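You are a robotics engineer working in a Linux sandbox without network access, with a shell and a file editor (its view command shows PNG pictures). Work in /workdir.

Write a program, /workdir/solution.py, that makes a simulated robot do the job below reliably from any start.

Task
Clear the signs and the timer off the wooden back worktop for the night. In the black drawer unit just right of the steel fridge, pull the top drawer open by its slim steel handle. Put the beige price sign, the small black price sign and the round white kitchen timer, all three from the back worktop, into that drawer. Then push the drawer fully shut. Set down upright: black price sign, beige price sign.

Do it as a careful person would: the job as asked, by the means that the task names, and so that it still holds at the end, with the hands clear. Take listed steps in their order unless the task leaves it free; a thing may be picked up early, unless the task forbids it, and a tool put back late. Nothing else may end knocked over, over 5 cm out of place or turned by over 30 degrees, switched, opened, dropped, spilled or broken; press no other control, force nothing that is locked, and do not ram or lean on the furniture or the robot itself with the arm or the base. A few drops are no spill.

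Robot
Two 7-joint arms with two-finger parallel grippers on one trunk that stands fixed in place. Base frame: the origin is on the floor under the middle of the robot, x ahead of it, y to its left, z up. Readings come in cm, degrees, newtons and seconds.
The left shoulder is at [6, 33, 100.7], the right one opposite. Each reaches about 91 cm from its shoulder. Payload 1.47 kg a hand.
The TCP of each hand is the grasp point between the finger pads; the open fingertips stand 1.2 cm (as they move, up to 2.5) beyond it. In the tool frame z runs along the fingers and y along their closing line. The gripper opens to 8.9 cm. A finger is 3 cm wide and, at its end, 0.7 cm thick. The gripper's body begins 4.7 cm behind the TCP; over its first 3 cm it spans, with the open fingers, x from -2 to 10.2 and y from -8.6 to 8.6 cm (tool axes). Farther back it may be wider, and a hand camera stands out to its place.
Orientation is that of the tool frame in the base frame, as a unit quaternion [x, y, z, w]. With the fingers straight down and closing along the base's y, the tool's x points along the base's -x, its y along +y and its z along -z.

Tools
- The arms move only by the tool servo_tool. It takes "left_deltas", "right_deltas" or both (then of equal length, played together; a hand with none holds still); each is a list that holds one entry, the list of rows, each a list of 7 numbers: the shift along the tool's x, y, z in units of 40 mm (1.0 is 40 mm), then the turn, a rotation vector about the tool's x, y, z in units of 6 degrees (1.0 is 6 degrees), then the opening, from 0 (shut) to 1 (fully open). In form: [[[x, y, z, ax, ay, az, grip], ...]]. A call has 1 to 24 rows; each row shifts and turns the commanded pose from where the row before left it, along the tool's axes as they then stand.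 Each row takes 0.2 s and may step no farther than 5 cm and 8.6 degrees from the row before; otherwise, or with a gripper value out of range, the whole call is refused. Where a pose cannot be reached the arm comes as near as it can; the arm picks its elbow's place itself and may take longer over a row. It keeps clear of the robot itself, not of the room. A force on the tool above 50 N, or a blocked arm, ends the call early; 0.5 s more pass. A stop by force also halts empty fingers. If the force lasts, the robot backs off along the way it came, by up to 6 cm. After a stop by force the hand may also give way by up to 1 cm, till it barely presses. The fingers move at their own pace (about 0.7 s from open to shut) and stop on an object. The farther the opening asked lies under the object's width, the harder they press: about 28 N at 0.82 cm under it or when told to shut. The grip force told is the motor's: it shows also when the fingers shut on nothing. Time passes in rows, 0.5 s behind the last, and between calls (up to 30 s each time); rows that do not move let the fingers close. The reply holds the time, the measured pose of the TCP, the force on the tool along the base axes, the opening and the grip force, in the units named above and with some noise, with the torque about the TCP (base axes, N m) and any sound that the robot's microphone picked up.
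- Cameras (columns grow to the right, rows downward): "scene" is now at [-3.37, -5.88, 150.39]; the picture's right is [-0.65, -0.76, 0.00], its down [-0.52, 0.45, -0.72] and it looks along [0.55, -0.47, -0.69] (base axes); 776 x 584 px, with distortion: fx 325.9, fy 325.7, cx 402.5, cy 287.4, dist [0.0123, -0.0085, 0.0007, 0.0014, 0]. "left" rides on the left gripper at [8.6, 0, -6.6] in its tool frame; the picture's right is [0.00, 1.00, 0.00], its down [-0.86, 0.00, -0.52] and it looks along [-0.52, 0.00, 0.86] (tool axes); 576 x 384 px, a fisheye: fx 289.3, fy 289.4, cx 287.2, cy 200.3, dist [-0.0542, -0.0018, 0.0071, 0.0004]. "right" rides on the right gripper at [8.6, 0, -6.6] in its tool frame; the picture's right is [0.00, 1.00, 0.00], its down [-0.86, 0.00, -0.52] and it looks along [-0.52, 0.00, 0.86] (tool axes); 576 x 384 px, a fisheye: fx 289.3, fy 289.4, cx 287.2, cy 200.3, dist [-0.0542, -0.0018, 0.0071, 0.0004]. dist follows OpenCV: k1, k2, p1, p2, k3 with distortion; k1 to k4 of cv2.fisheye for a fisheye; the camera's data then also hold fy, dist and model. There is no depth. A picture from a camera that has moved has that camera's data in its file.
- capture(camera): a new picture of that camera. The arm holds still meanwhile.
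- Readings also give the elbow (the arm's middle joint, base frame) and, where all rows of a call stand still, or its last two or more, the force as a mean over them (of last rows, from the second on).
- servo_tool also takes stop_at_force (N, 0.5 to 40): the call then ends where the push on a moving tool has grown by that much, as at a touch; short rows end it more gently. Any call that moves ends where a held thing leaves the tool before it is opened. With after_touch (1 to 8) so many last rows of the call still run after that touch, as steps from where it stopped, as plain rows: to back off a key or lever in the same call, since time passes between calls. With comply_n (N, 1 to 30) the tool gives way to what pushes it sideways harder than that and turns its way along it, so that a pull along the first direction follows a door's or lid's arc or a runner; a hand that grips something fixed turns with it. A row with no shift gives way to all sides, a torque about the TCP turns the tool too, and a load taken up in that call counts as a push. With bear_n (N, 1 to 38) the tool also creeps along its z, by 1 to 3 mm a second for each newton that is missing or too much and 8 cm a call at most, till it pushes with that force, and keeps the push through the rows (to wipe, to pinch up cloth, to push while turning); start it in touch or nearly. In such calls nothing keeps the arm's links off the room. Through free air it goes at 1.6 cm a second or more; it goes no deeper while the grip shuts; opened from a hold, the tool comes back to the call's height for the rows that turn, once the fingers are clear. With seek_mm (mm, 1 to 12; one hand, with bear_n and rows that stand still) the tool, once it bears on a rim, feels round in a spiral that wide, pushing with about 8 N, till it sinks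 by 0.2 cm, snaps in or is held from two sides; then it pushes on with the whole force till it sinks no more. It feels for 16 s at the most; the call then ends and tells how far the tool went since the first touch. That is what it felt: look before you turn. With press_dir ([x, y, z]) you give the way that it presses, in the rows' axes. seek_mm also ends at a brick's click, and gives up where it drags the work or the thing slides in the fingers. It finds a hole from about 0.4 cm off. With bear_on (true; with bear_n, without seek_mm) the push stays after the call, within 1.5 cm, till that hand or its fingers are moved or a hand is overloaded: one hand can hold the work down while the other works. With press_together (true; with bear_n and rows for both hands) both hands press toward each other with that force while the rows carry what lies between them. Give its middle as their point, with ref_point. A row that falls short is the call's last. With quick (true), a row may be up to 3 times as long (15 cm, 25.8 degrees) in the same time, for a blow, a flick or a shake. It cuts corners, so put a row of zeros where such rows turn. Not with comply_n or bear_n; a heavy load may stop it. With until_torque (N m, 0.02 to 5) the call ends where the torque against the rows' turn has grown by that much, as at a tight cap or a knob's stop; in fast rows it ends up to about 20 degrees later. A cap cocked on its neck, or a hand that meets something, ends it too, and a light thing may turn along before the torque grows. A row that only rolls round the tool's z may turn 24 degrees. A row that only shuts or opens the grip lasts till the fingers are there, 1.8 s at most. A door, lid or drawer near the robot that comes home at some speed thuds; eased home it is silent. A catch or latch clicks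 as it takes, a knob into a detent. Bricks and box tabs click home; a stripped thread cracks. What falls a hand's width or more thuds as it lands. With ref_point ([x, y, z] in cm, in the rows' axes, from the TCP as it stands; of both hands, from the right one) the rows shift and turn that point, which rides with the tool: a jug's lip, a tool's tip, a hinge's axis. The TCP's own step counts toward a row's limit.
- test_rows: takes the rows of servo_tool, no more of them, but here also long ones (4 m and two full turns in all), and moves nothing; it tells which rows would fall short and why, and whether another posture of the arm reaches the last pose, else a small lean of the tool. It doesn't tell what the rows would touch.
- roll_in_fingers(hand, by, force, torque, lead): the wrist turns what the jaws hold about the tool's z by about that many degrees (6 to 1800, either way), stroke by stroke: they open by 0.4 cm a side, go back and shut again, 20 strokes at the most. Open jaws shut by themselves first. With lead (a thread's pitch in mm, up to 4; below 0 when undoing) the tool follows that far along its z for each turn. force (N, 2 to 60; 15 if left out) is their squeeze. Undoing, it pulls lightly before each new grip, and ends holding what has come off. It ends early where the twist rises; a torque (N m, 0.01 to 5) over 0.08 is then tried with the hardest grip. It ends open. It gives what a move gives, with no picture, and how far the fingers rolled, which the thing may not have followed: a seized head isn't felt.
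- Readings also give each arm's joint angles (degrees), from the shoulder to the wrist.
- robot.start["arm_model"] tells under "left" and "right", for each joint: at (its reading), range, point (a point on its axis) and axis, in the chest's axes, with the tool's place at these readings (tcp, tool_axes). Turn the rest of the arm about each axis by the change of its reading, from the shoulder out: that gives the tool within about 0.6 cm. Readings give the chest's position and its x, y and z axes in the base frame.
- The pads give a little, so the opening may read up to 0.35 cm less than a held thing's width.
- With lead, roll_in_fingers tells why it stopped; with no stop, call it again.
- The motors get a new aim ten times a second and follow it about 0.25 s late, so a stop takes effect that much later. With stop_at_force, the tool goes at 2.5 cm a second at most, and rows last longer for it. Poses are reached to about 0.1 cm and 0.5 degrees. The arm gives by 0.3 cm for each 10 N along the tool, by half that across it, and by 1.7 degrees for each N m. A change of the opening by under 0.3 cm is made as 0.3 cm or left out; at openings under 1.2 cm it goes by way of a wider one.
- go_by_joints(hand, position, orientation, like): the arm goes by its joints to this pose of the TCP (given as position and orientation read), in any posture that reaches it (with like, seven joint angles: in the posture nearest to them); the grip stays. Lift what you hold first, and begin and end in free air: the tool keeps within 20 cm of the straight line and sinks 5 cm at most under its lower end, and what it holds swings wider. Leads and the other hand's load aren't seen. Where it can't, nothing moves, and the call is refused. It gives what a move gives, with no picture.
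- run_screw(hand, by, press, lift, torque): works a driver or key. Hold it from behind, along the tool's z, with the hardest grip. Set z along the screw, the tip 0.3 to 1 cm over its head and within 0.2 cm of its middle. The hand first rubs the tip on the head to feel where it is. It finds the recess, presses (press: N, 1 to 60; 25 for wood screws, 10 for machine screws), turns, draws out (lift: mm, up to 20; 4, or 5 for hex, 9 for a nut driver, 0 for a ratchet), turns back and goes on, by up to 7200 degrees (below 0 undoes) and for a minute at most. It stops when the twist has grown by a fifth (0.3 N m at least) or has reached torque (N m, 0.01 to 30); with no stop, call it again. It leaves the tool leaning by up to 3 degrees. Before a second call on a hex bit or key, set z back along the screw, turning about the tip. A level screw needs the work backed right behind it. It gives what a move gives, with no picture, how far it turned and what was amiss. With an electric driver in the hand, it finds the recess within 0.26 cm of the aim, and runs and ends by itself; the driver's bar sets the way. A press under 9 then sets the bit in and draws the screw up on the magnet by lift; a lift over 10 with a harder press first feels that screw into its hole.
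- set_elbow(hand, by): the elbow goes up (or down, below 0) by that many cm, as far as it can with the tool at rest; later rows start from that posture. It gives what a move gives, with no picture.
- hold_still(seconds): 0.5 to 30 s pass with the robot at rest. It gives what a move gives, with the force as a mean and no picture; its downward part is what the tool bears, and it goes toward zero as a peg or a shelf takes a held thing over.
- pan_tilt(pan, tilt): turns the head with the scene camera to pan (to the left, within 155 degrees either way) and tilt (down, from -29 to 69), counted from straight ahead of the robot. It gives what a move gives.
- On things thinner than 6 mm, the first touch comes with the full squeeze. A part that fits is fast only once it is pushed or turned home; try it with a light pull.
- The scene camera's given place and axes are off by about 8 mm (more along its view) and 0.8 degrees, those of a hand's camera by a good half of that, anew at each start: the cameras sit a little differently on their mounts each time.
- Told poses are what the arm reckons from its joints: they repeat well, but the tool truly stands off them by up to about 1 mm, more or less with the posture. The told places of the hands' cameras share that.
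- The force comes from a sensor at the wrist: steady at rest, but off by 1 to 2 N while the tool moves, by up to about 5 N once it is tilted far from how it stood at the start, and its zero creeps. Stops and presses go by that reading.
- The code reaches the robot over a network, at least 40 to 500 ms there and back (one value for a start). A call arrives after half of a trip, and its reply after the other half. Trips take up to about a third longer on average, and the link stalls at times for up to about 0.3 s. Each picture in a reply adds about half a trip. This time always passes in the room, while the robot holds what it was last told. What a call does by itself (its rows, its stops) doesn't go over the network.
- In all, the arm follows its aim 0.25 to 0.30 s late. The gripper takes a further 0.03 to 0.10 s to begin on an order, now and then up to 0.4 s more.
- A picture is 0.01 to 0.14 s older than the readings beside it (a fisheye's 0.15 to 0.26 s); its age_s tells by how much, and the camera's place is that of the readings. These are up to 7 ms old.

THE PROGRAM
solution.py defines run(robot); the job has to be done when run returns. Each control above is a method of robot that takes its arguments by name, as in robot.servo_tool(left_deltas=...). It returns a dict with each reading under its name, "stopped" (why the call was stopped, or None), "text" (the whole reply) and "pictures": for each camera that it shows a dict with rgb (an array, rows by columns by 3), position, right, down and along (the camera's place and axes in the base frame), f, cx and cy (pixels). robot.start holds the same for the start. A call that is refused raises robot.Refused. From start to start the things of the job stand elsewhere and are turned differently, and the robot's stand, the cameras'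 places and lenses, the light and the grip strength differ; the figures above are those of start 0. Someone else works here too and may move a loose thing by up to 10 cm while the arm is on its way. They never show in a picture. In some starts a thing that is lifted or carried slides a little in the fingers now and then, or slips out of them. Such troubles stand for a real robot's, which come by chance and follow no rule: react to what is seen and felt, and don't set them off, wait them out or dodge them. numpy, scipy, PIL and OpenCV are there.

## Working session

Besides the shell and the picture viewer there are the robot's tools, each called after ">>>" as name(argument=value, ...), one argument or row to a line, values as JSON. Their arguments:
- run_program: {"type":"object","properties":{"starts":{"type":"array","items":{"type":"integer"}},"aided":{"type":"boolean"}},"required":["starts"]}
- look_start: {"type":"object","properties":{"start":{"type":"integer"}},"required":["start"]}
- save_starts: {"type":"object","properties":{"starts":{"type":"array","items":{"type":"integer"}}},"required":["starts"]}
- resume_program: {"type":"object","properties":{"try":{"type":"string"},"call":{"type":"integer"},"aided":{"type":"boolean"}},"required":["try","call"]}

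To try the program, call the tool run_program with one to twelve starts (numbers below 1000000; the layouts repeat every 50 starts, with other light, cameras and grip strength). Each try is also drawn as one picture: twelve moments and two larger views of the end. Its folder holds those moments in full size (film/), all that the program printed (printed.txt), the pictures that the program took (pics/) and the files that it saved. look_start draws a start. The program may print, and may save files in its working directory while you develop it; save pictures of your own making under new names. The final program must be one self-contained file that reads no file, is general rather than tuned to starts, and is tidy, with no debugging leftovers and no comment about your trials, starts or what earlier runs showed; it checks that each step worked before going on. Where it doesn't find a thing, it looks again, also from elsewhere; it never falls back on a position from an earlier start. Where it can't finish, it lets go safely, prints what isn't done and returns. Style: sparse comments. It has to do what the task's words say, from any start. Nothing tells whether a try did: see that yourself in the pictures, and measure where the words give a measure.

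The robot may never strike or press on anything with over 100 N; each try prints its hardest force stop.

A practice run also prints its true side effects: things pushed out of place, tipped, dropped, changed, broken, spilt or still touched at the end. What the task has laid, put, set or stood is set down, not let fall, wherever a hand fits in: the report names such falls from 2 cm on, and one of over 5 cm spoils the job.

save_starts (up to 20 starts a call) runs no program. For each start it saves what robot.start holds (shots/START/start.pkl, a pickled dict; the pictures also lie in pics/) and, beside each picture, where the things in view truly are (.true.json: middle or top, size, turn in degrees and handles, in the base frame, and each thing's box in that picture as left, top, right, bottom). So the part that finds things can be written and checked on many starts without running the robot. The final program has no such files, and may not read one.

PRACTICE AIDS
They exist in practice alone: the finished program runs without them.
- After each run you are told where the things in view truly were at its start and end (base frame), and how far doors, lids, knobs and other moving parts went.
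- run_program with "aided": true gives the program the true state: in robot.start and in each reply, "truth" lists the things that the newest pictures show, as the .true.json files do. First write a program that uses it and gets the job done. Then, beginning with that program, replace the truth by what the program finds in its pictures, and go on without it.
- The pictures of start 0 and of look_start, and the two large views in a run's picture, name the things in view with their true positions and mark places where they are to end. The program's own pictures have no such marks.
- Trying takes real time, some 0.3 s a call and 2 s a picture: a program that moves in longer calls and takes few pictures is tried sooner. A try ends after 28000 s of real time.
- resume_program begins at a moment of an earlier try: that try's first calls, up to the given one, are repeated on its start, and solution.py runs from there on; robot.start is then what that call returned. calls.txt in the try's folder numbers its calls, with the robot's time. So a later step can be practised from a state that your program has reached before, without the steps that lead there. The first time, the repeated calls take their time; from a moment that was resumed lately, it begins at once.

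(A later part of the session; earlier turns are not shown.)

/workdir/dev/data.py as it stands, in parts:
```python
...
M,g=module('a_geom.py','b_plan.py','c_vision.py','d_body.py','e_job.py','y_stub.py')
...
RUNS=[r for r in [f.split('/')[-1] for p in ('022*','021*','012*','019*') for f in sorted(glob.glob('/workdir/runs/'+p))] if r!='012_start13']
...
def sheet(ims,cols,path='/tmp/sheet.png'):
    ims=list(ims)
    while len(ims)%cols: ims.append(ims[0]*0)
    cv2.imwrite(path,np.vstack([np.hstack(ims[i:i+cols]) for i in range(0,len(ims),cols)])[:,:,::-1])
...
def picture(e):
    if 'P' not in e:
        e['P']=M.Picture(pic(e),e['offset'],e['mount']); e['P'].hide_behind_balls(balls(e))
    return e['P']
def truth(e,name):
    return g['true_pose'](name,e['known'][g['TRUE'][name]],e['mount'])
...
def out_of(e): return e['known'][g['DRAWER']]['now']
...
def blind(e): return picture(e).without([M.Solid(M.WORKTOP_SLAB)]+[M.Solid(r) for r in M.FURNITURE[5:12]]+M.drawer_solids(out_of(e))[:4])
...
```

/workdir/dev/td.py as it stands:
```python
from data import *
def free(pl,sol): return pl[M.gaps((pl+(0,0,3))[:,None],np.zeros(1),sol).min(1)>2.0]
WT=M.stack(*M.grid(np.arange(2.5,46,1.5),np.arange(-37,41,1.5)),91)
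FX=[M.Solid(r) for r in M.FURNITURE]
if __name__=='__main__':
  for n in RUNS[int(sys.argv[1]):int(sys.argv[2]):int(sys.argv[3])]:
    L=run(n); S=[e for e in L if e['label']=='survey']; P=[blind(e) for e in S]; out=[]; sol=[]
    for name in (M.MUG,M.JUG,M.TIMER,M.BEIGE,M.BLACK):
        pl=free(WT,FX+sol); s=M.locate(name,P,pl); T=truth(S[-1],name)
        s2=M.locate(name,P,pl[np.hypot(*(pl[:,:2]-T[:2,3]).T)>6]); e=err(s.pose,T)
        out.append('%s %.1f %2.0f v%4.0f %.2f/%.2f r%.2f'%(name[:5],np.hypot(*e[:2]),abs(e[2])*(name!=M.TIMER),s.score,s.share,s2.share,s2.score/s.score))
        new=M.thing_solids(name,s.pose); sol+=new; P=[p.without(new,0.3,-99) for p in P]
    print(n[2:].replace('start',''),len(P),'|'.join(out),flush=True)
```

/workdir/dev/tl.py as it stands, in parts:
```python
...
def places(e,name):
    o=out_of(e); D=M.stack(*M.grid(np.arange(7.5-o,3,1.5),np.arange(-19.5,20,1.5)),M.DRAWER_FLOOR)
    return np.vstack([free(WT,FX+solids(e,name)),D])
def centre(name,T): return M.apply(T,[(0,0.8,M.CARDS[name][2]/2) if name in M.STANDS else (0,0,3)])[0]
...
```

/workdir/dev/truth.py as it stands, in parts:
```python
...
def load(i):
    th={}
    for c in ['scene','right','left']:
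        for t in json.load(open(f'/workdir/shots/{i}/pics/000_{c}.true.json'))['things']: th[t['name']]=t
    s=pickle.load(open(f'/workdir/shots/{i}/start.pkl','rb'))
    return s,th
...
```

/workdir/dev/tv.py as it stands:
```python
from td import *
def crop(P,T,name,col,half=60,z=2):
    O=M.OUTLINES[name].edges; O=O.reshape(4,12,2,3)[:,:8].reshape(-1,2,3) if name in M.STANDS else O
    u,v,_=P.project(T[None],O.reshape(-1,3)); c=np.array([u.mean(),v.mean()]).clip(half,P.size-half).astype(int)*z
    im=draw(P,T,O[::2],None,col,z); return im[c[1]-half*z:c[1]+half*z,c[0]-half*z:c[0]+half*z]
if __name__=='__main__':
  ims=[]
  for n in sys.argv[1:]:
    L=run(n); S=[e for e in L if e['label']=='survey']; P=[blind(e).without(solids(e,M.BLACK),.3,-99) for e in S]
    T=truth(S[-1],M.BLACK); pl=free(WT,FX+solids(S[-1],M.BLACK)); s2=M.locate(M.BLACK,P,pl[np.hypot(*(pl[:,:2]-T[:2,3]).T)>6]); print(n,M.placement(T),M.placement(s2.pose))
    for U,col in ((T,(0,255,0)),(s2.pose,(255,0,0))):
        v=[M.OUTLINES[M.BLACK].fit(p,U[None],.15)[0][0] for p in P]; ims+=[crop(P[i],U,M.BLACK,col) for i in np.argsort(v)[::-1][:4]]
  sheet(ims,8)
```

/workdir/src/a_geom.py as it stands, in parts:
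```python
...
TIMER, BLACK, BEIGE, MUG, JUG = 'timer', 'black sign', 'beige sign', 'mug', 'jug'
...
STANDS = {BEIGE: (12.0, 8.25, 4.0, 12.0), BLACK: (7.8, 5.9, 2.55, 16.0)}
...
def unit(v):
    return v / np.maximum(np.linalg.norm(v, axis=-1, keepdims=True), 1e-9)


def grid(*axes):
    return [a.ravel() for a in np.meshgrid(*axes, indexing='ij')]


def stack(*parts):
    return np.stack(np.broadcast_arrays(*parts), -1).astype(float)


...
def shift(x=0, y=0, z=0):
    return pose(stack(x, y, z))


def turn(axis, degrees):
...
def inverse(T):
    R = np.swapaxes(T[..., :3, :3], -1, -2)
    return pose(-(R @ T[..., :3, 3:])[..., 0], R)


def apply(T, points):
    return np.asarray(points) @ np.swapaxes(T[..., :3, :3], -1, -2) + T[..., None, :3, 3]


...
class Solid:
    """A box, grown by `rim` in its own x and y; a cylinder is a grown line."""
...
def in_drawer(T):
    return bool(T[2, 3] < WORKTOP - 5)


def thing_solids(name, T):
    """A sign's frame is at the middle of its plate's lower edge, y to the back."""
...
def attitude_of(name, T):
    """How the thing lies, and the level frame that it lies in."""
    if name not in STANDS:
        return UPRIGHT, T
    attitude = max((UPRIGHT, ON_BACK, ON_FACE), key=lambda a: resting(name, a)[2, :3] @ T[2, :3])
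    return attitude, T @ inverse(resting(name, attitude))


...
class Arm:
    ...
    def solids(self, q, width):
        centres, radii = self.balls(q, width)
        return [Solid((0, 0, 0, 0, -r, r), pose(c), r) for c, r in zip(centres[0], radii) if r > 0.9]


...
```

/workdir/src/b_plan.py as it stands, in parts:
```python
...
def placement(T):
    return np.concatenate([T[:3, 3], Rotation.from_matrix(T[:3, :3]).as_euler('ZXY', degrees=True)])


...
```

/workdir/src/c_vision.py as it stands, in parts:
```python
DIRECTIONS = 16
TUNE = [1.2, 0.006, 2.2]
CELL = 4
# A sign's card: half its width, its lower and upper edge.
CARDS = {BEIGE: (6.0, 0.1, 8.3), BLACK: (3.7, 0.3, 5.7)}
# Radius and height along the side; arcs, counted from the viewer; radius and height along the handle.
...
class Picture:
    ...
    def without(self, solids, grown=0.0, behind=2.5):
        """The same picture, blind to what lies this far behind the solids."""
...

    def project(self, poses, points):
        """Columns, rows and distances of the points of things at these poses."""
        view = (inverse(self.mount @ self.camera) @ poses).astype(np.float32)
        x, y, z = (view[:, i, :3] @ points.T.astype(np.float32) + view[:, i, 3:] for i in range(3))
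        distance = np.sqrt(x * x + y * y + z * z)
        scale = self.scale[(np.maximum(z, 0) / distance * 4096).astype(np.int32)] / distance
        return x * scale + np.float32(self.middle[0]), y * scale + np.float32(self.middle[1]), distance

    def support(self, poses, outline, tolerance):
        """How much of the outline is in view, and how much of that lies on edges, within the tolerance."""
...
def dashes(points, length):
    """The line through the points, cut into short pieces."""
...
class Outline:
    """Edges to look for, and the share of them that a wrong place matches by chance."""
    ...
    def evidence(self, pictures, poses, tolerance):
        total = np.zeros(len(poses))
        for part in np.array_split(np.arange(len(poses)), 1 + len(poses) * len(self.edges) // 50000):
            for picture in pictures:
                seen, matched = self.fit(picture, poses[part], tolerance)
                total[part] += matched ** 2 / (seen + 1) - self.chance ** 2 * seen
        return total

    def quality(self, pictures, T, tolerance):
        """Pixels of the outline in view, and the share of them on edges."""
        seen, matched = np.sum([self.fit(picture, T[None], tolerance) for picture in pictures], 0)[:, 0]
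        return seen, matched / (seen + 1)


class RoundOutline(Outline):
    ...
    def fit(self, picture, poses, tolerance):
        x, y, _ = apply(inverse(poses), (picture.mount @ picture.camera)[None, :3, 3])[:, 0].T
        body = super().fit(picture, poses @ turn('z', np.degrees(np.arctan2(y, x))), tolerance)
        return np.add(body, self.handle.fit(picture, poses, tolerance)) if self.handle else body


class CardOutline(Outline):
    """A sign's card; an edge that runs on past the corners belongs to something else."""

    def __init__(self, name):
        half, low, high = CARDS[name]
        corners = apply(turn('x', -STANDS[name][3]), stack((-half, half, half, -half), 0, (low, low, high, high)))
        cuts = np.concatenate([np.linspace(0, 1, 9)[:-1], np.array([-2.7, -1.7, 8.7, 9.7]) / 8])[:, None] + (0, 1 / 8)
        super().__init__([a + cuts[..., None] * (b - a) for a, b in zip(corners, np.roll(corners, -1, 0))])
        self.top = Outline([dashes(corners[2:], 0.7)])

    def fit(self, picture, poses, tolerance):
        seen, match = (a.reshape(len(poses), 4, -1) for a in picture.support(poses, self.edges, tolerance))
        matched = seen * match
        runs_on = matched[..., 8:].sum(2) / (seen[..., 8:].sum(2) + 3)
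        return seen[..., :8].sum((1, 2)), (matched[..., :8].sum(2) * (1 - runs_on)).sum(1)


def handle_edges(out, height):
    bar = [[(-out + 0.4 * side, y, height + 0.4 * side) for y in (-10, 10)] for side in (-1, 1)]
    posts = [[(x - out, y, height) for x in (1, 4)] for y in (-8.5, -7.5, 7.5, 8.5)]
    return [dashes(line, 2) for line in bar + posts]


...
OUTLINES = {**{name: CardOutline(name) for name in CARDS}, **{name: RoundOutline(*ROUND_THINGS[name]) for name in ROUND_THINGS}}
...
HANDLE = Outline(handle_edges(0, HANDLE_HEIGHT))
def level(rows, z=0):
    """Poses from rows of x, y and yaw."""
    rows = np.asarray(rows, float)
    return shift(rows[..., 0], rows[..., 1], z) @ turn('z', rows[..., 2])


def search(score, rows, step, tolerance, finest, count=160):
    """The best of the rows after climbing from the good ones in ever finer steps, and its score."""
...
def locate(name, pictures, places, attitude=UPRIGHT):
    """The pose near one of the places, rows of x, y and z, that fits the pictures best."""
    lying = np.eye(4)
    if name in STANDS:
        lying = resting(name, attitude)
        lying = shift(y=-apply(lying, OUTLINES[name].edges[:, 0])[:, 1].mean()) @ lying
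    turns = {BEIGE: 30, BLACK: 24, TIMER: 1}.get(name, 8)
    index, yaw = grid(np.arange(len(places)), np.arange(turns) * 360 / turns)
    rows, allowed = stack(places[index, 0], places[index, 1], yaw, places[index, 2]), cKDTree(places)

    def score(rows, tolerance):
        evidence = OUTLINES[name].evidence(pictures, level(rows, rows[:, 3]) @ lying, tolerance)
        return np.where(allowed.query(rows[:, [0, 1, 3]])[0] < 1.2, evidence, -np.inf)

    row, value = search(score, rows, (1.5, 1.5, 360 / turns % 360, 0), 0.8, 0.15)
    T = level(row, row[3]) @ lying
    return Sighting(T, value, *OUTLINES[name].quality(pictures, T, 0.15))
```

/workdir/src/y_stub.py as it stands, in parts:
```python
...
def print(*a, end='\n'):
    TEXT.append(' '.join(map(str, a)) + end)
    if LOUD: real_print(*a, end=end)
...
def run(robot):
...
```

```bash
cd /workdir/dev; cat > tw.py <<'E'
from tl import *
from tv import crop
ims=[]
for n,k in (('022_start60',-1),('022_start72',-1),('022_start66',-2),('022_start66',-3),('022_start59',-1),('022_start57',-1)):
    L=run(n); I=[i for i,e in enumerate(L) if e['label']=='look beige sign']; 
    if n[-2:]=='66': print([(i,L[i]['label'][:6]) for i in range(I[0],I[-1]+1)])
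    I=I[-2:] if k==-1 else I[-4:-2] if k==-2 else I[-2:]
    for i in I:
        e=L[i]; P=blind(e); T=truth(e,M.BEIGE); ims.append(crop(P,T,M.BEIGE,(0,255,0),80,2))
        Q=M.copy.copy(P); Q.rgb=(P.rgb*0.5*(1+(P.depth>0).repeat(4,0).repeat(4,1)*0)[...,None]).astype(np.uint8); Q.rgb[P.misses.min(0)==0]=255; ims.append(crop(Q,T,M.BEIGE,(0,255,0),80,2))
sheet(ims,4)
E
python3 tw.py
```

```text
[(13, 'look b'), (14, 'look b'), (15, 'pre be'), (16, 'near b'), (17, 'pinch '), (18, 'lift b'), (19, 'lost b'), (20, 'lost b'), (21, 'look b'), (22, 'look b'), (23, 'look b'), (24, 'look b'), (25, 'look b'), (26, 'look b')]
[(13, 'look b'), (14, 'look b'), (15, 'pre be'), (16, 'near b'), (17, 'pinch '), (18, 'lift b'), (19, 'lost b'), (20, 'lost b'), (21, 'look b'), (22, 'look b'), (23, 'look b'), (24, 'look b'), (25, 'look b'), (26, 'look b')]
```

View /tmp/sheet.png

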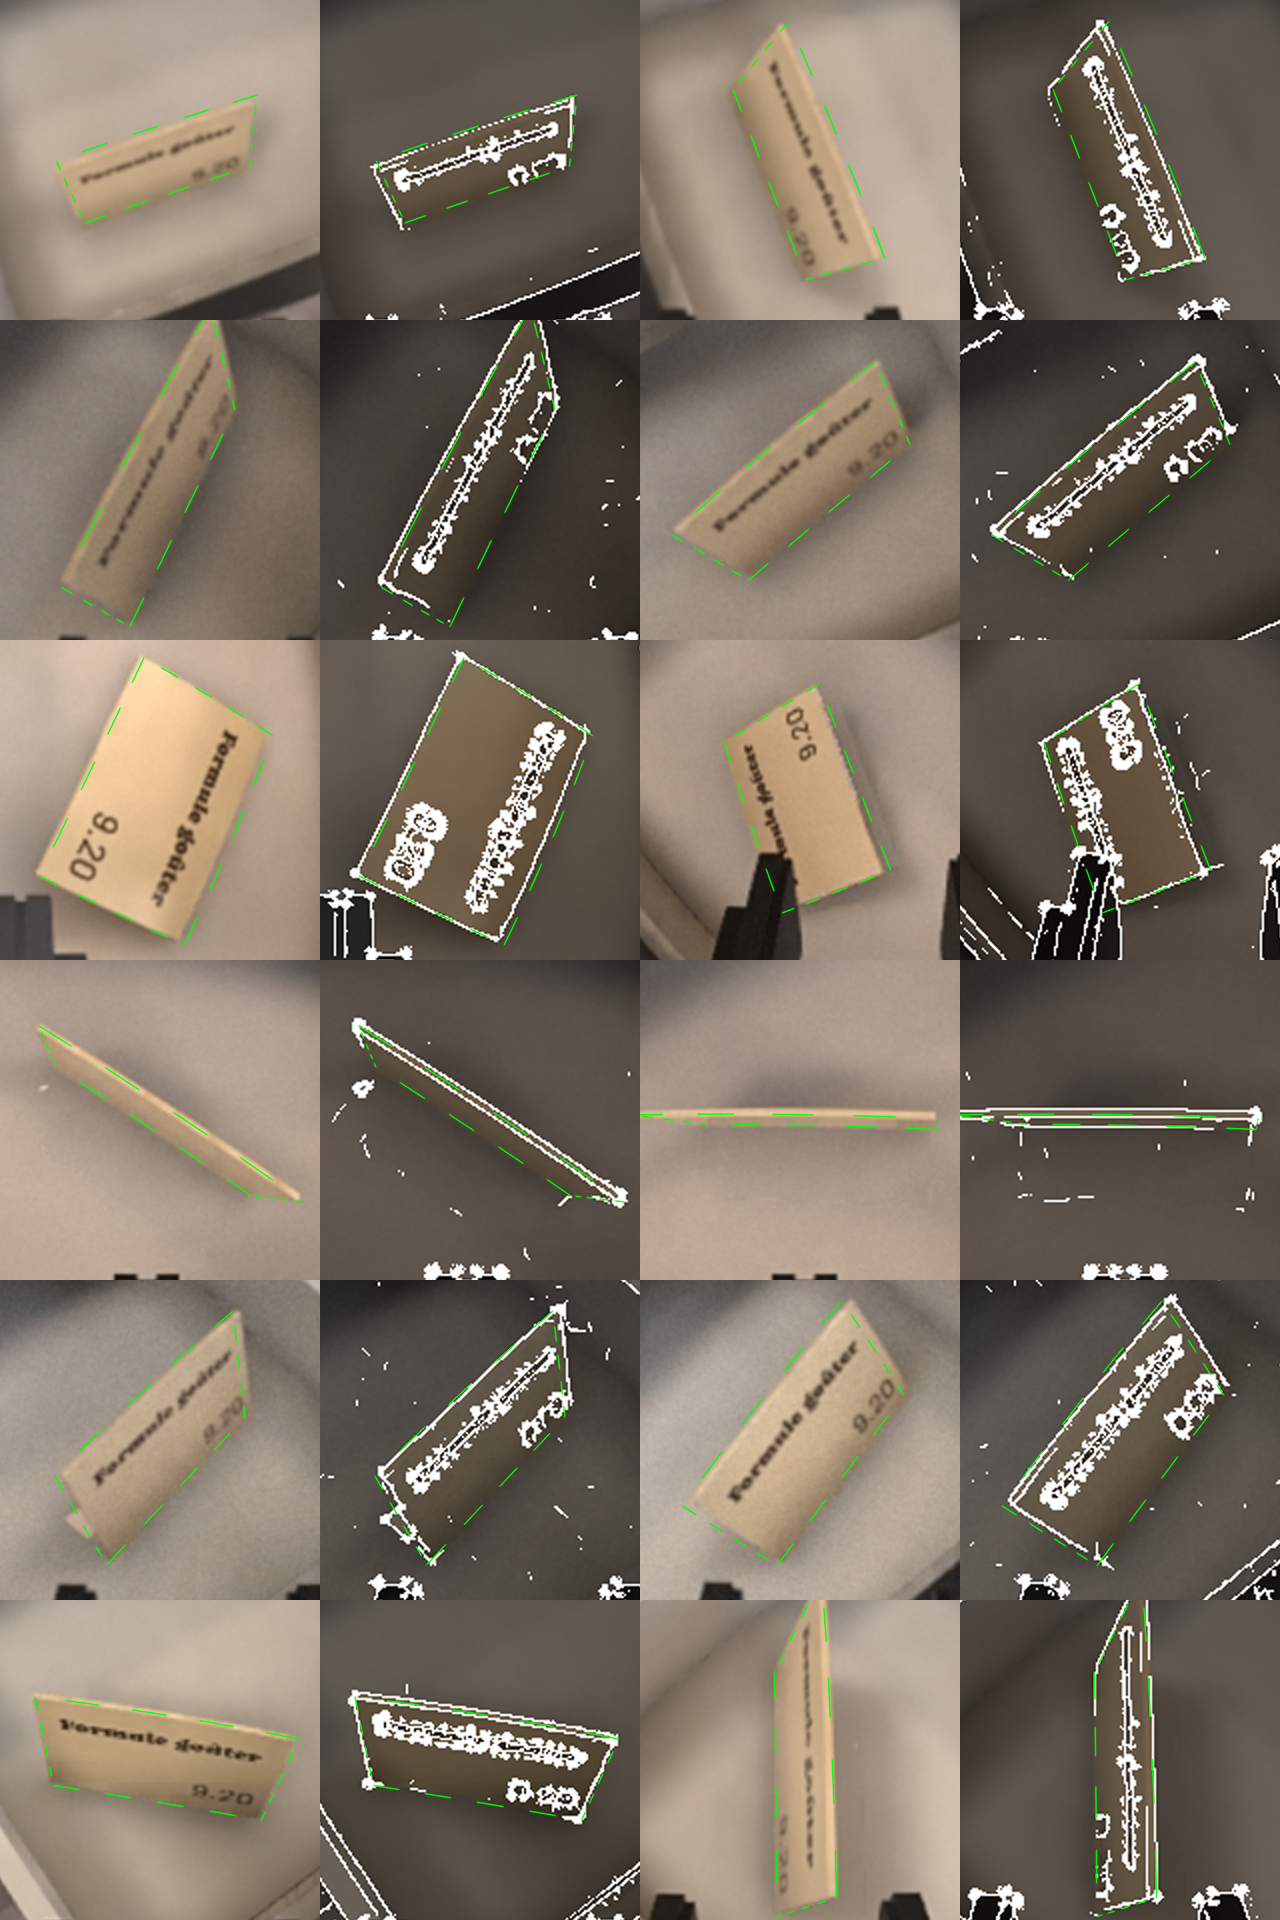

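```bash
cd /workdir; python3 - <<'E'
s=open('src/c_vision.py').read()
s=s.replace('''# A sign's card: half its width, its lower and upper edge.
CARDS = {BEIGE: (6.0, 0.1, 8.3), BLACK: (3.7, 0.3, 5.7)}''','''# A sign's card: half its width, the heights of its lower edge, its upper edge and its headline.
CARDS = {BEIGE: (6.0, 0.1, 8.3, 6.7), BLACK: (3.7, 0.3, 5.7, 3.3)}''')
i=s.index('class CardOutline'); j=s.index('def handle_edges')
s=s[:i]+'''class CardOutline(Outline):
    """A sign's card, with a headline on its front; an edge that runs on past the corners belongs to something else."""

    def __init__(self, name):
        half, low, high, headline = CARDS[name]
        self.plate = turn('x', -STANDS[name][3])
        corners = stack((-half, half, half, -half), 0, (low, low, high, high))
        lines = list(zip(corners, np.roll(corners, -1, 0))) + [stack((-0.75 * half, 0.75 * half), 0, headline)]
        cuts = (np.append(np.arange(8), (-2.7, -1.7, 8.7, 9.7))[:, None] + (0, 1)) / 8
        super().__init__([apply(self.plate, a + cuts[..., None] * (b - a)) for a, b in lines])
        self.top = Outline([dashes(apply(self.plate, corners[2:]), 0.7)])

    def fit(self, picture, poses, tolerance):
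        seen, match = (a.reshape(len(poses), 5, -1) for a in picture.support(poses, self.edges, tolerance))
        matched = seen * match
        runs_on = matched[..., 8:].sum(2) / (seen[..., 8:].sum(2) + 3)
        facing = -unit(picture.seen_from(poses @ self.plate))[:, 1]
        weight = np.column_stack([np.ones((len(poses), 4)), facing > 0.1]) * np.minimum(TUNE[3] + 2 * np.abs(facing), 1)[:, None]
        return (seen[..., :8].sum(2) * weight).sum(1), (matched[..., :8].sum(2) * (1 - runs_on) * weight).sum(1)


'''+s[j:]
s=s.replace("x, y, _ = apply(inverse(poses), (picture.mount @ picture.camera)[None, :3, 3])[:, 0].T","x, y, _ = picture.seen_from(poses).T")
s=s.replace('''    def project(self''','''    def seen_from(self, poses):
        """The camera's place in each of these frames."""
        return apply(inverse(poses), (self.mount @ self.camera)[None, :3, 3])[:, 0]

    def project(self''')
s=s.replace("TUNE = [1.2, 0.006, 2.2]","TUNE = [1.2, 0.006, 2.2, 0.4]")
open('src/c_vision.py','w').write(s)
E
cd dev; sed -i 's/O.reshape(4,12,2,3)/O.reshape(5,12,2,3)/' tv.py
cat > tl2.py <<'E'
from tl import *
import json
tunes=json.loads(sys.argv[2]); res={}
for n in RUNS[:13][int(sys.argv[1])::2]:
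    L=run(n)
    for ti,tu in enumerate(tunes):
      g['TUNE'][:]=tu
      for e in L: e.pop('P',None)
      for i,e in enumerate(L):
        if e['label'].startswith('look') and 'sign' in e['label'] and L[i+1]['label']==e['label'] and (L[i-1]['label']!=e['label'] or L[i-2]['label']==e['label']) and sum(x['label']==e['label'] for x in L[:i])%2==0:
            name=e['label'][5:]; E=L[i:i+2]; T=truth(E[-1],name); c=centre(name,T); att=M.attitude_of(name,T)[0]
            P=[blind(x).without(solids(x,name),.3,-99) for x in E]; pl=places(e,name); d=np.hypot(*(pl[:,:2]-c[:2]).T); pl,d=pl[d<12],d[d<12]
            S={a:M.locate(name,P,pl,a) for a in (M.UPRIGHT,M.ON_BACK,M.ON_FACE)}; s=S.pop(att); er=err(s.pose,T)
            far=M.locate(name,P,pl[d>5],M.UPRIGHT); flip=0
            if att==M.UPRIGHT:
                F=T@M.shift(y=.21*M.CARDS[name][2]*2)@M.turn('z',180); flip=M.search(lambda r,t:M.OUTLINES[name].evidence(P,M.level(r,T[2,3]),t),M.placement(F)[None,[0,1,3]],(1,1,5),.5,.15)[1]
            res.setdefault((ti,name[:5],'D' if M.in_drawer(T) else 'W'),[]).append((np.hypot(*er[:2]),s.score,s.share,max(x.score for x in S.values())/s.score,far.score/s.score,flip/s.score))
pickle.dump(res,open('/tmp/tl%s.pkl'%sys.argv[1],'wb'))
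E
cat > tl2.sh <<'E'
export OMP_NUM_THREADS=1 OPENBLAS_NUM_THREADS=1; (python3 tl2.py 0 "$1" & python3 tl2.py 1 "$1"; wait); python3 -c "
import pickle,numpy as np; np.set_printoptions(precision=2,suppress=True,linewidth=200)
a,b=[pickle.load(open(f'/tmp/tl{i}.pkl','rb')) for i in (0,1)]
for k in sorted(a,key=lambda k:k[1:]): v=np.array(a[k]+b[k]); print(k,len(v),'mean',v.mean(0),'worst',np.append(v[:,0].max(),v[:,1:3].min(0)),v[:,3:].max(0))"
E
time bash tl2.sh '[[1.2,0.006,2.2,0.4],[1.2,0.003,1.6,0.4],[1.0,0.003,2.2,0.4],[1.2,0.006,2.2,0.2]]'
```

```text
(0, 'beige', 'D') 16 mean [  0.43 296.56   0.73   0.3    0.25   0.4 ] worst [  3.22 116.8    0.64] [0.93 0.57 1.02]
(1, 'beige', 'D') 16 mean [  1.32 287.28   0.71   0.35   0.31   0.6 ] worst [12.51 73.66  0.5 ] [0.92 1.   2.56]
(2, 'beige', 'D') 16 mean [  0.27 304.59   0.73   0.23   0.24   0.4 ] worst [  0.45 115.85   0.64] [0.47 0.58 0.94]
(3, 'beige', 'D') 16 mean [  0.65 270.99   0.69   0.38   0.24   0.39] worst [ 3.38 72.79  0.46] [1.11 0.56 1.01]
(0, 'beige', 'W') 14 mean [  0.2  375.29   0.78   0.16   0.17   0.17] worst [  0.38 238.8    0.59] [0.27 0.36 0.3 ]
(1, 'beige', 'W') 14 mean [  2.28 299.59   0.72   0.32   0.36   0.42] worst [10.18 38.85  0.45] [1.02 1.   2.21]
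(2, 'beige', 'W') 14 mean [  0.27 368.06   0.77   0.16   0.16   0.19] worst [  0.92 239.59   0.6 ] [0.28 0.38 0.31]
(3, 'beige', 'W') 14 mean [  0.2  319.26   0.79   0.18   0.16   0.17] worst [  0.38 174.8    0.62] [0.29 0.37 0.4 ]
(0, 'black', 'D') 14 mean [  0.22 258.59   0.79   0.26   0.23   0.2 ] worst [ 0.41 96.6   0.65] [0.71 0.41 0.4 ]
(1, 'black', 'D') 14 mean [  1.75 225.52   0.74   0.31   0.34   0.33] worst [12.24 60.47  0.44] [1.07 1.   1.04]
(2, 'black', 'D') 14 mean [  0.22 250.49   0.78   0.25   0.27   0.24] worst [ 0.35 70.52  0.58] [0.64 0.77 0.46]
(3, 'black', 'D') 14 mean [  0.23 242.66   0.79   0.33   0.23   0.16] worst [ 0.41 60.08  0.63] [1.2  0.67 0.47]
(0, 'black', 'W') 13 mean [  0.23 267.34   0.8    0.24   0.15   0.19] worst [ 0.52 76.06  0.7 ] [0.42 0.58 0.52]
(1, 'black', 'W') 13 mean [  0.74 178.54   0.72   0.5    0.25   0.39] worst [ 3.23 61.09  0.57] [1.48 0.71 1.02]
(2, 'black', 'W') 13 mean [  0.23 258.69   0.79   0.26   0.15   0.19] worst [ 0.51 77.69  0.71] [0.43 0.6  0.53]
(3, 'black', 'W') 13 mean [  0.23 255.53   0.81   0.27   0.18   0.15] worst [ 0.54 51.98  0.71] [0.42 0.85 0.47]
real	3m36.687s
user	6m28.039s
sys	0m3.986s
```

```bash
cd /workdir; python3 - <<'E'
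s=open('src/c_vision.py').read()
s=s.replace("TUNE = [1.2, 0.006, 2.2, 0.4]","TUNE = [1.1, 0.004, 2.2, 0.4, 1.5, 0.8, 160, 1.0]")
s=s.replace("matched[..., :8].sum(2) * (1 - runs_on) * weight","matched[..., :8].sum(2) * (1 - runs_on * min(TUNE[7] / tolerance, 1)) * weight")
s=s.replace("turns = {BEIGE: 30, BLACK: 24, TIMER: 1}.get(name, 8)","turns = {BEIGE: int(45 / TUNE[4]), BLACK: int(36 / TUNE[4]), TIMER: 1}.get(name, 8)")
s=s.replace("(1.5, 1.5, 360 / turns % 360, 0), 0.8, 0.15)","(TUNE[4], TUNE[4], 360 / turns % 360, 0), TUNE[5], 0.15, TUNE[6])").replace("[0] < 1.2, evidence","[0] < 0.8 * TUNE[4], evidence")
open('src/c_vision.py','w').write(s)
E
cd dev; cat > ts.py <<'E'
from tl import *
cfgs=[(1.5,.8,160,1.),(1.5,.8,160,.25),(1.5,.55,160,1.),(1.5,.55,400,.3),(1.,.5,160,1.),(1.,.35,160,1.),(1.,.4,300,.25)]
res={c:[] for c in cfgs}; tt={c:0 for c in cfgs}
for n in RUNS[:13][int(sys.argv[1])::2]:
    L=run(n); cases=[]
    for i,e in enumerate(L):
        if e['label'].startswith('look') and 'sign' in e['label'] and L[i+1]['label']==e['label'] and sum(x['label']==e['label'] for x in L[:i])%2==0: cases.append((e['label'][5:],L[i:i+2],11))
    S=[e for e in L if e['label']=='survey']; cases+=[(M.BLACK,S[1:4],20),(M.BLACK,S[4:],20)]
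    for name,E,rad in cases:
        T=truth(E[-1],name); c=centre(name,T); att=M.attitude_of(name,T)[0]; P=[blind(x).without(solids(x,name),.3,-99) for x in E]; out=[]
        for cf in cfgs:
            g['TUNE'][4:]=cf; pl=M.stack(*M.grid(np.arange(-rad,rad,cf[0])+c[0]+.43*cf[0],np.arange(-rad,rad,cf[0])+c[1]+.3),T[2,3]//1+(.8 if T[2,3]<88 else 0)); pl[:,2]=91 if T[2,3]>88 else 76.8
            t=time.time(); out.append(M.locate(name,P,pl,att).score); tt[cf]+=time.time()-t
        for cf,o in zip(cfgs,out): res[cf].append(o/max(out))
for c in cfgs: v=np.array(res[c]); print(c,len(v),'mean %.3f'%v.mean(),'<0.9:',(v<.9).sum(),'<0.7:',(v<.7).sum(),'t %.0f'%tt[c])
E
export OMP_NUM_THREADS=1 OPENBLAS_NUM_THREADS=1; (python3 ts.py 0 > /tmp/a1.txt 2>&1 & python3 ts.py 1 > /tmp/a2.txt 2>&1; wait); cat /tmp/a1.txt /tmp/a2.txt
```

```text
(1.5, 0.8, 160, 1.0) 44 mean 0.978 <0.9: 2 <0.7: 0 t 6
(1.5, 0.8, 160, 0.25) 44 mean 0.985 <0.9: 0 <0.7: 0 t 6
(1.5, 0.55, 160, 1.0) 44 mean 0.986 <0.9: 0 <0.7: 0 t 6
(1.5, 0.55, 400, 0.3) 44 mean 0.986 <0.9: 0 <0.7: 0 t 10
(1.0, 0.5, 160, 1.0) 44 mean 0.991 <0.9: 0 <0.7: 0 t 14
(1.0, 0.35, 160, 1.0) 44 mean 0.992 <0.9: 0 <0.7: 0 t 14
(1.0, 0.4, 300, 0.25) 44 mean 0.992 <0.9: 0 <0.7: 0 t 17
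(1.5, 0.8, 160, 1.0) 39 mean 0.983 <0.9: 0 <0.7: 0 t 6
(1.5, 0.8, 160, 0.25) 39 mean 0.985 <0.9: 1 <0.7: 0 t 6
(1.5, 0.55, 160, 1.0) 39 mean 0.989 <0.9: 0 <0.7: 0 t 6
(1.5, 0.55, 400, 0.3) 39 mean 0.989 <0.9: 0 <0.7: 0 t 10
(1.0, 0.5, 160, 1.0) 39 mean 0.987 <0.9: 0 <0.7: 0 t 13
(1.0, 0.35, 160, 1.0) 39 mean 0.990 <0.9: 0 <0.7: 0 t 13
(1.0, 0.4, 300, 0.25) 39 mean 0.990 <0.9: 0 <0.7: 0 t 15
```

```bash
cd /workdir; python3 - <<'E'
s=open('src/c_vision.py').read()
s=s.replace("TUNE = [1.1, 0.004, 2.2, 0.4, 1.5, 0.8, 160, 1.0]\nCELL = 4","CELL = 4\nSPACING = 1.2")
s=s.replace("TUNE[0]","1.1").replace("TUNE[1]","0.004").replace("TUNE[2]","2.2").replace("TUNE[3]","0.4")
s=s.replace("(1 - runs_on * min(TUNE[7] / tolerance, 1))","(1 - runs_on)")
s=s.replace("{BEIGE: int(45 / TUNE[4]), BLACK: int(36 / TUNE[4]), TIMER: 1}","{BEIGE: 40, BLACK: 30, TIMER: 1}")
s=s.replace("(TUNE[4], TUNE[4], 360 / turns % 360, 0), TUNE[5], 0.15, TUNE[6])","(SPACING, SPACING, 360 / turns % 360, 0), 0.5, 0.15, 200)").replace("0.8 * TUNE[4]","0.8 * SPACING")
assert 'TUNE' not in s
open('src/c_vision.py','w').write(s)
E
cd dev; sed -i 's/,1\.5)/,1.2)/g' td.py tl.py; cat > tnear.py <<'E'
from tl import *
rng=np.random.default_rng(0); R={}; H=[]
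def chk(name,P,T):
    O=M.OUTLINES[name].top if name in M.STANDS else M.OUTLINES[name]
    x,y=M.grid(*[np.linspace(-.5,.5,5)]*2); s,m=O.fit(P,M.shift(x,y)@T,.12); k=np.argmax(m/(s+1)); return s[k],m[k]/(s[k]+1)
for n in RUNS[:13][int(sys.argv[1])::2]:
    for e in run(n):
        if e['label'].startswith(('near','pre')):
            lab,name=e['label'].split(' ',1); T=truth(e,name); P=blind(e).without(solids(e,name),.3,-99)
            good=chk(name,P,M.shift(*rng.normal(size=2)*.2)@T@M.turn('z',rng.normal()*1.5))
            bad=[chk(name,P,M.shift(r*np.cos(a),r*np.sin(a))@T@M.turn('z',rng.normal()*10))[1] for r,a in zip(rng.uniform(3,10,20),rng.uniform(0,6.3,20))]
            R.setdefault((lab,name),[]).append((*good,*np.percentile(bad,[50,90,100])))
        if e['label'] in ('let go','handle') or e['label']=='survey' and not H or e['label']=='look beige sign':
            P=picture(e).without([M.Solid(M.WORKTOP_SLAB)]); o=np.arange(-1,33,.1); v=M.HANDLE.evidence([P],M.shift(-o),.15); k=v.argmax()
            H.append((e['label'],o[k]-out_of(e),v[k],*M.HANDLE.quality([P],M.shift(-o[k]),.15),v[np.abs(o-o[k])>2].max()/max(v[k],1)))
        e.pop('P',None)
for k in sorted(R): v=np.array(R[k]); print(k,'seen min %.0f'%v[:,0].min(),'good',np.sort(v[:,1])[:4],'bad med/90/max',v[:,2:].mean(0))
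for k in ('let go','handle','survey'): v=np.array([h[1:] for h in H if h[0]==k]); print(k,len(v),'min',v.min(0),'max',v.max(0),'mean',v.mean(0))
E
export OMP_NUM_THREADS=1 OPENBLAS_NUM_THREADS=1; (python3 tnear.py 0 > /tmp/a1.txt 2>&1 & python3 tnear.py 1 > /tmp/a2.txt 2>&1; wait); cat /tmp/a1.txt /tmp/a2.txt
```

```text
('near', 'beige sign') seen min 134 good [0.86 0.86 0.87 0.9 ] bad med/90/max [0.17 0.45 0.63]
('near', 'black sign') seen min 121 good [0.87 0.95 0.95 0.95] bad med/90/max [0.18 0.54 0.76]
('near', 'timer') seen min 435 good [0.55 0.63 0.69 0.71] bad med/90/max [0.13 0.21 0.24]
('pre', 'beige sign') seen min 134 good [0.7  0.77 0.86 0.86] bad med/90/max [0.14 0.34 0.49]
('pre', 'black sign') seen min 106 good [0.84 0.95 0.95 0.96] bad med/90/max [0.11 0.38 0.56]
('pre', 'timer') seen min 346 good [0.52 0.52 0.57 0.71] bad med/90/max [0.1  0.16 0.18]
let go 21 min [ -0.07 419.16 601.99   0.8    0.08] max [ 12.   599.73 813.55   0.94   0.98] mean [  0.8  501.43 692.66   0.91   0.47]
handle 21 min [ -0.03 371.61 603.03   0.79   0.2 ] max [ 11.07 584.14 889.81   0.94   0.97] mean [  1.27 485.8  693.66   0.9    0.54]
survey 1 min [ -0.   296.64 410.98   0.91   0.54] max [ -0.   296.64 410.98   0.91   0.54] mean [ -0.   296.64 410.98   0.91   0.54]
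('near', 'beige sign') seen min 72 good [0.89 0.97 0.97 0.98] bad med/90/max [0.23 0.54 0.8 ]
('near', 'black sign') seen min 37 good [0.96 0.96 0.96 0.97] bad med/90/max [0.18 0.48 0.82]
('near', 'timer') seen min 434 good [0.42 0.62 0.79 0.81] bad med/90/max [0.11 0.18 0.24]
('pre', 'beige sign') seen min 91 good [0.82 0.84 0.88 0.93] bad med/90/max [0.21 0.52 0.74]
('pre', 'black sign') seen min 49 good [0.89 0.9  0.94 0.95] bad med/90/max [0.12 0.4  0.66]
('pre', 'timer') seen min 341 good [0.69 0.72 0.76 0.77] bad med/90/max [0.09 0.15 0.2 ]
let go 19 min [ -0.03 444.28 627.46   0.87   0.21] max [  1.39 593.38 745.93   0.96   0.93] mean [  0.4  510.24 687.66   0.92   0.43]
handle 19 min [  0.07 417.78 625.32   0.86   0.19] max [  1.4  591.26 783.63   0.97   0.95] mean [  0.63 496.44 688.53   0.91   0.52]
survey 1 min [  0.1  302.04 400.35   0.92   0.66] max [  0.1  302.04 400.35   0.92   0.66] mean [  0.1  302.04 400.35   0.92   0.66]
```

```bash
cd /workdir/dev; cat > tl3.py <<'E'
from tl import *
res={}
def wit(name,P,T):
    q=np.array([M.OUTLINES[name].quality([p],T,.25) for p in P]); q=np.sort(q[:,1]*np.minimum(q[:,0]/70,1)); return q[-2]
for n in RUNS[:13][int(sys.argv[1])::2]:
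    L=run(n); cases=[]
    for i,e in enumerate(L):
        if e['label'].startswith('look') and L[i+1]['label']==e['label'] and sum(x['label']==e['label'] for x in L[:i])%2==0: cases.append((e['label'][5:],L[i:i+2],14))
    S=[e for e in L if e['label']=='survey']; cases+=[(k,S,99) for k in (M.BLACK,M.BEIGE,M.TIMER,M.JUG,M.MUG)]
    for name,E,rad in cases:
        e=E[-1]; T=truth(e,name); c=centre(name,T); att=M.attitude_of(name,T)[0]
        P=[blind(x).without(solids(x,name),.3,-99) for x in E]; pl=places(e,name); d=np.hypot(*(pl[:,:2]-c[:2]).T); ok=(d<rad)&((rad<99)|(pl[:,2]>90)); pl,d=pl[ok],d[ok]
        s=M.locate(name,P,pl,att); own=[p.without(M.thing_solids(name,T),.6,-99) for p in P]
        far=max((M.locate(name,own,pl[d>4],a) for a in ((M.UPRIGHT,M.ON_BACK,M.ON_FACE) if name in M.STANDS and rad<99 else (M.UPRIGHT,))),key=lambda x:x.score)
        res.setdefault((name[:5],'S' if rad==99 else 'D' if M.in_drawer(T) else 'W'),[]).append((np.hypot(*err(s.pose,T)[:2]),s.score,wit(name,P,s.pose),far.score,wit(name,own,far.pose)))
pickle.dump(res,open('/tmp/tl%s.pkl'%sys.argv[1],'wb'))
E
export OMP_NUM_THREADS=1 OPENBLAS_NUM_THREADS=1; time (python3 tl3.py 0 & python3 tl3.py 1; wait); python3 -c "
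import pickle,numpy as np; np.set_printoptions(precision=2,suppress=True,linewidth=200)
a,b=[pickle.load(open(f'/tmp/tl{i}.pkl','rb')) for i in (0,1)]
for k in sorted(a): v=np.sort(np.array(a[k]+b[k]),0); print(k,len(v),'err',v[-2:,0],'score',v[:3,1].round(),'wit',v[:4,2],'| false score',v[-3:,3].round(),'wit',v[-3:,4])"
```

```text
('beige', 'D') 16 err [0.4  0.68] score [121. 139. 144.] wit [0.53 0.57 0.57 0.57] | false score [118. 120. 148.] wit [0.47 0.54 0.6 ]
('beige', 'S') 13 err [0.41 0.5 ] score [214. 271. 279.] wit [0.65 0.7  0.71 0.72] | false score [66. 70. 89.] wit [0.56 0.57 0.75]
('beige', 'W') 14 err [0.37 0.38] score [238. 245. 280.] wit [0.35 0.56 0.58 0.6 ] | false score [ 85.  91. 101.] wit [0.55 0.56 0.62]
('black', 'D') 14 err [0.4 0.4] score [ 98. 115. 144.] wit [0.52 0.59 0.68 0.74] | false score [ 62.  78. 123.] wit [0.5  0.55 0.62]
('black', 'S') 13 err [0.39 0.42] score [145. 150. 189.] wit [0.67 0.69 0.69 0.71] | false score [48. 58. 59.] wit [0.54 0.55 0.56]
('black', 'W') 13 err [0.33 0.48] score [ 73.  88. 157.] wit [0.41 0.51 0.6  0.6 ] | false score [50. 58. 64.] wit [0.43 0.49 0.52]
('jug', 'S') 13 err [0.35 0.51] score [363. 431. 453.] wit [0.77 0.78 0.79 0.79] | false score [46. 48. 56.] wit [0.53 0.54 0.54]
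('mug', 'S') 13 err [0.46 0.5 ] score [566. 586. 592.] wit [0.8  0.8  0.81 0.81] | false score [25. 26. 51.] wit [0.47 0.48 0.5 ]
('timer', 'D') 13 err [0.21 0.28] score [180. 244. 249.] wit [0.54 0.74 0.74 0.75] | false score [51. 63. 64.] wit [0.58 0.6  0.67]
('timer', 'S') 13 err [0.43 0.43] score [440. 458. 462.] wit [0.85 0.87 0.88 0.88] | false score [ 4.  6. 15.] wit [0.34 0.35 0.36]
('timer', 'W') 13 err [0.26 0.33] score [278. 294. 317.] wit [0.66 0.71 0.83 0.87] | false score [ 7.  8. 36.] wit [0.25 0.27 0.36]
real	2m58.589s
user	5m16.394s
sys	0m2.040s
```

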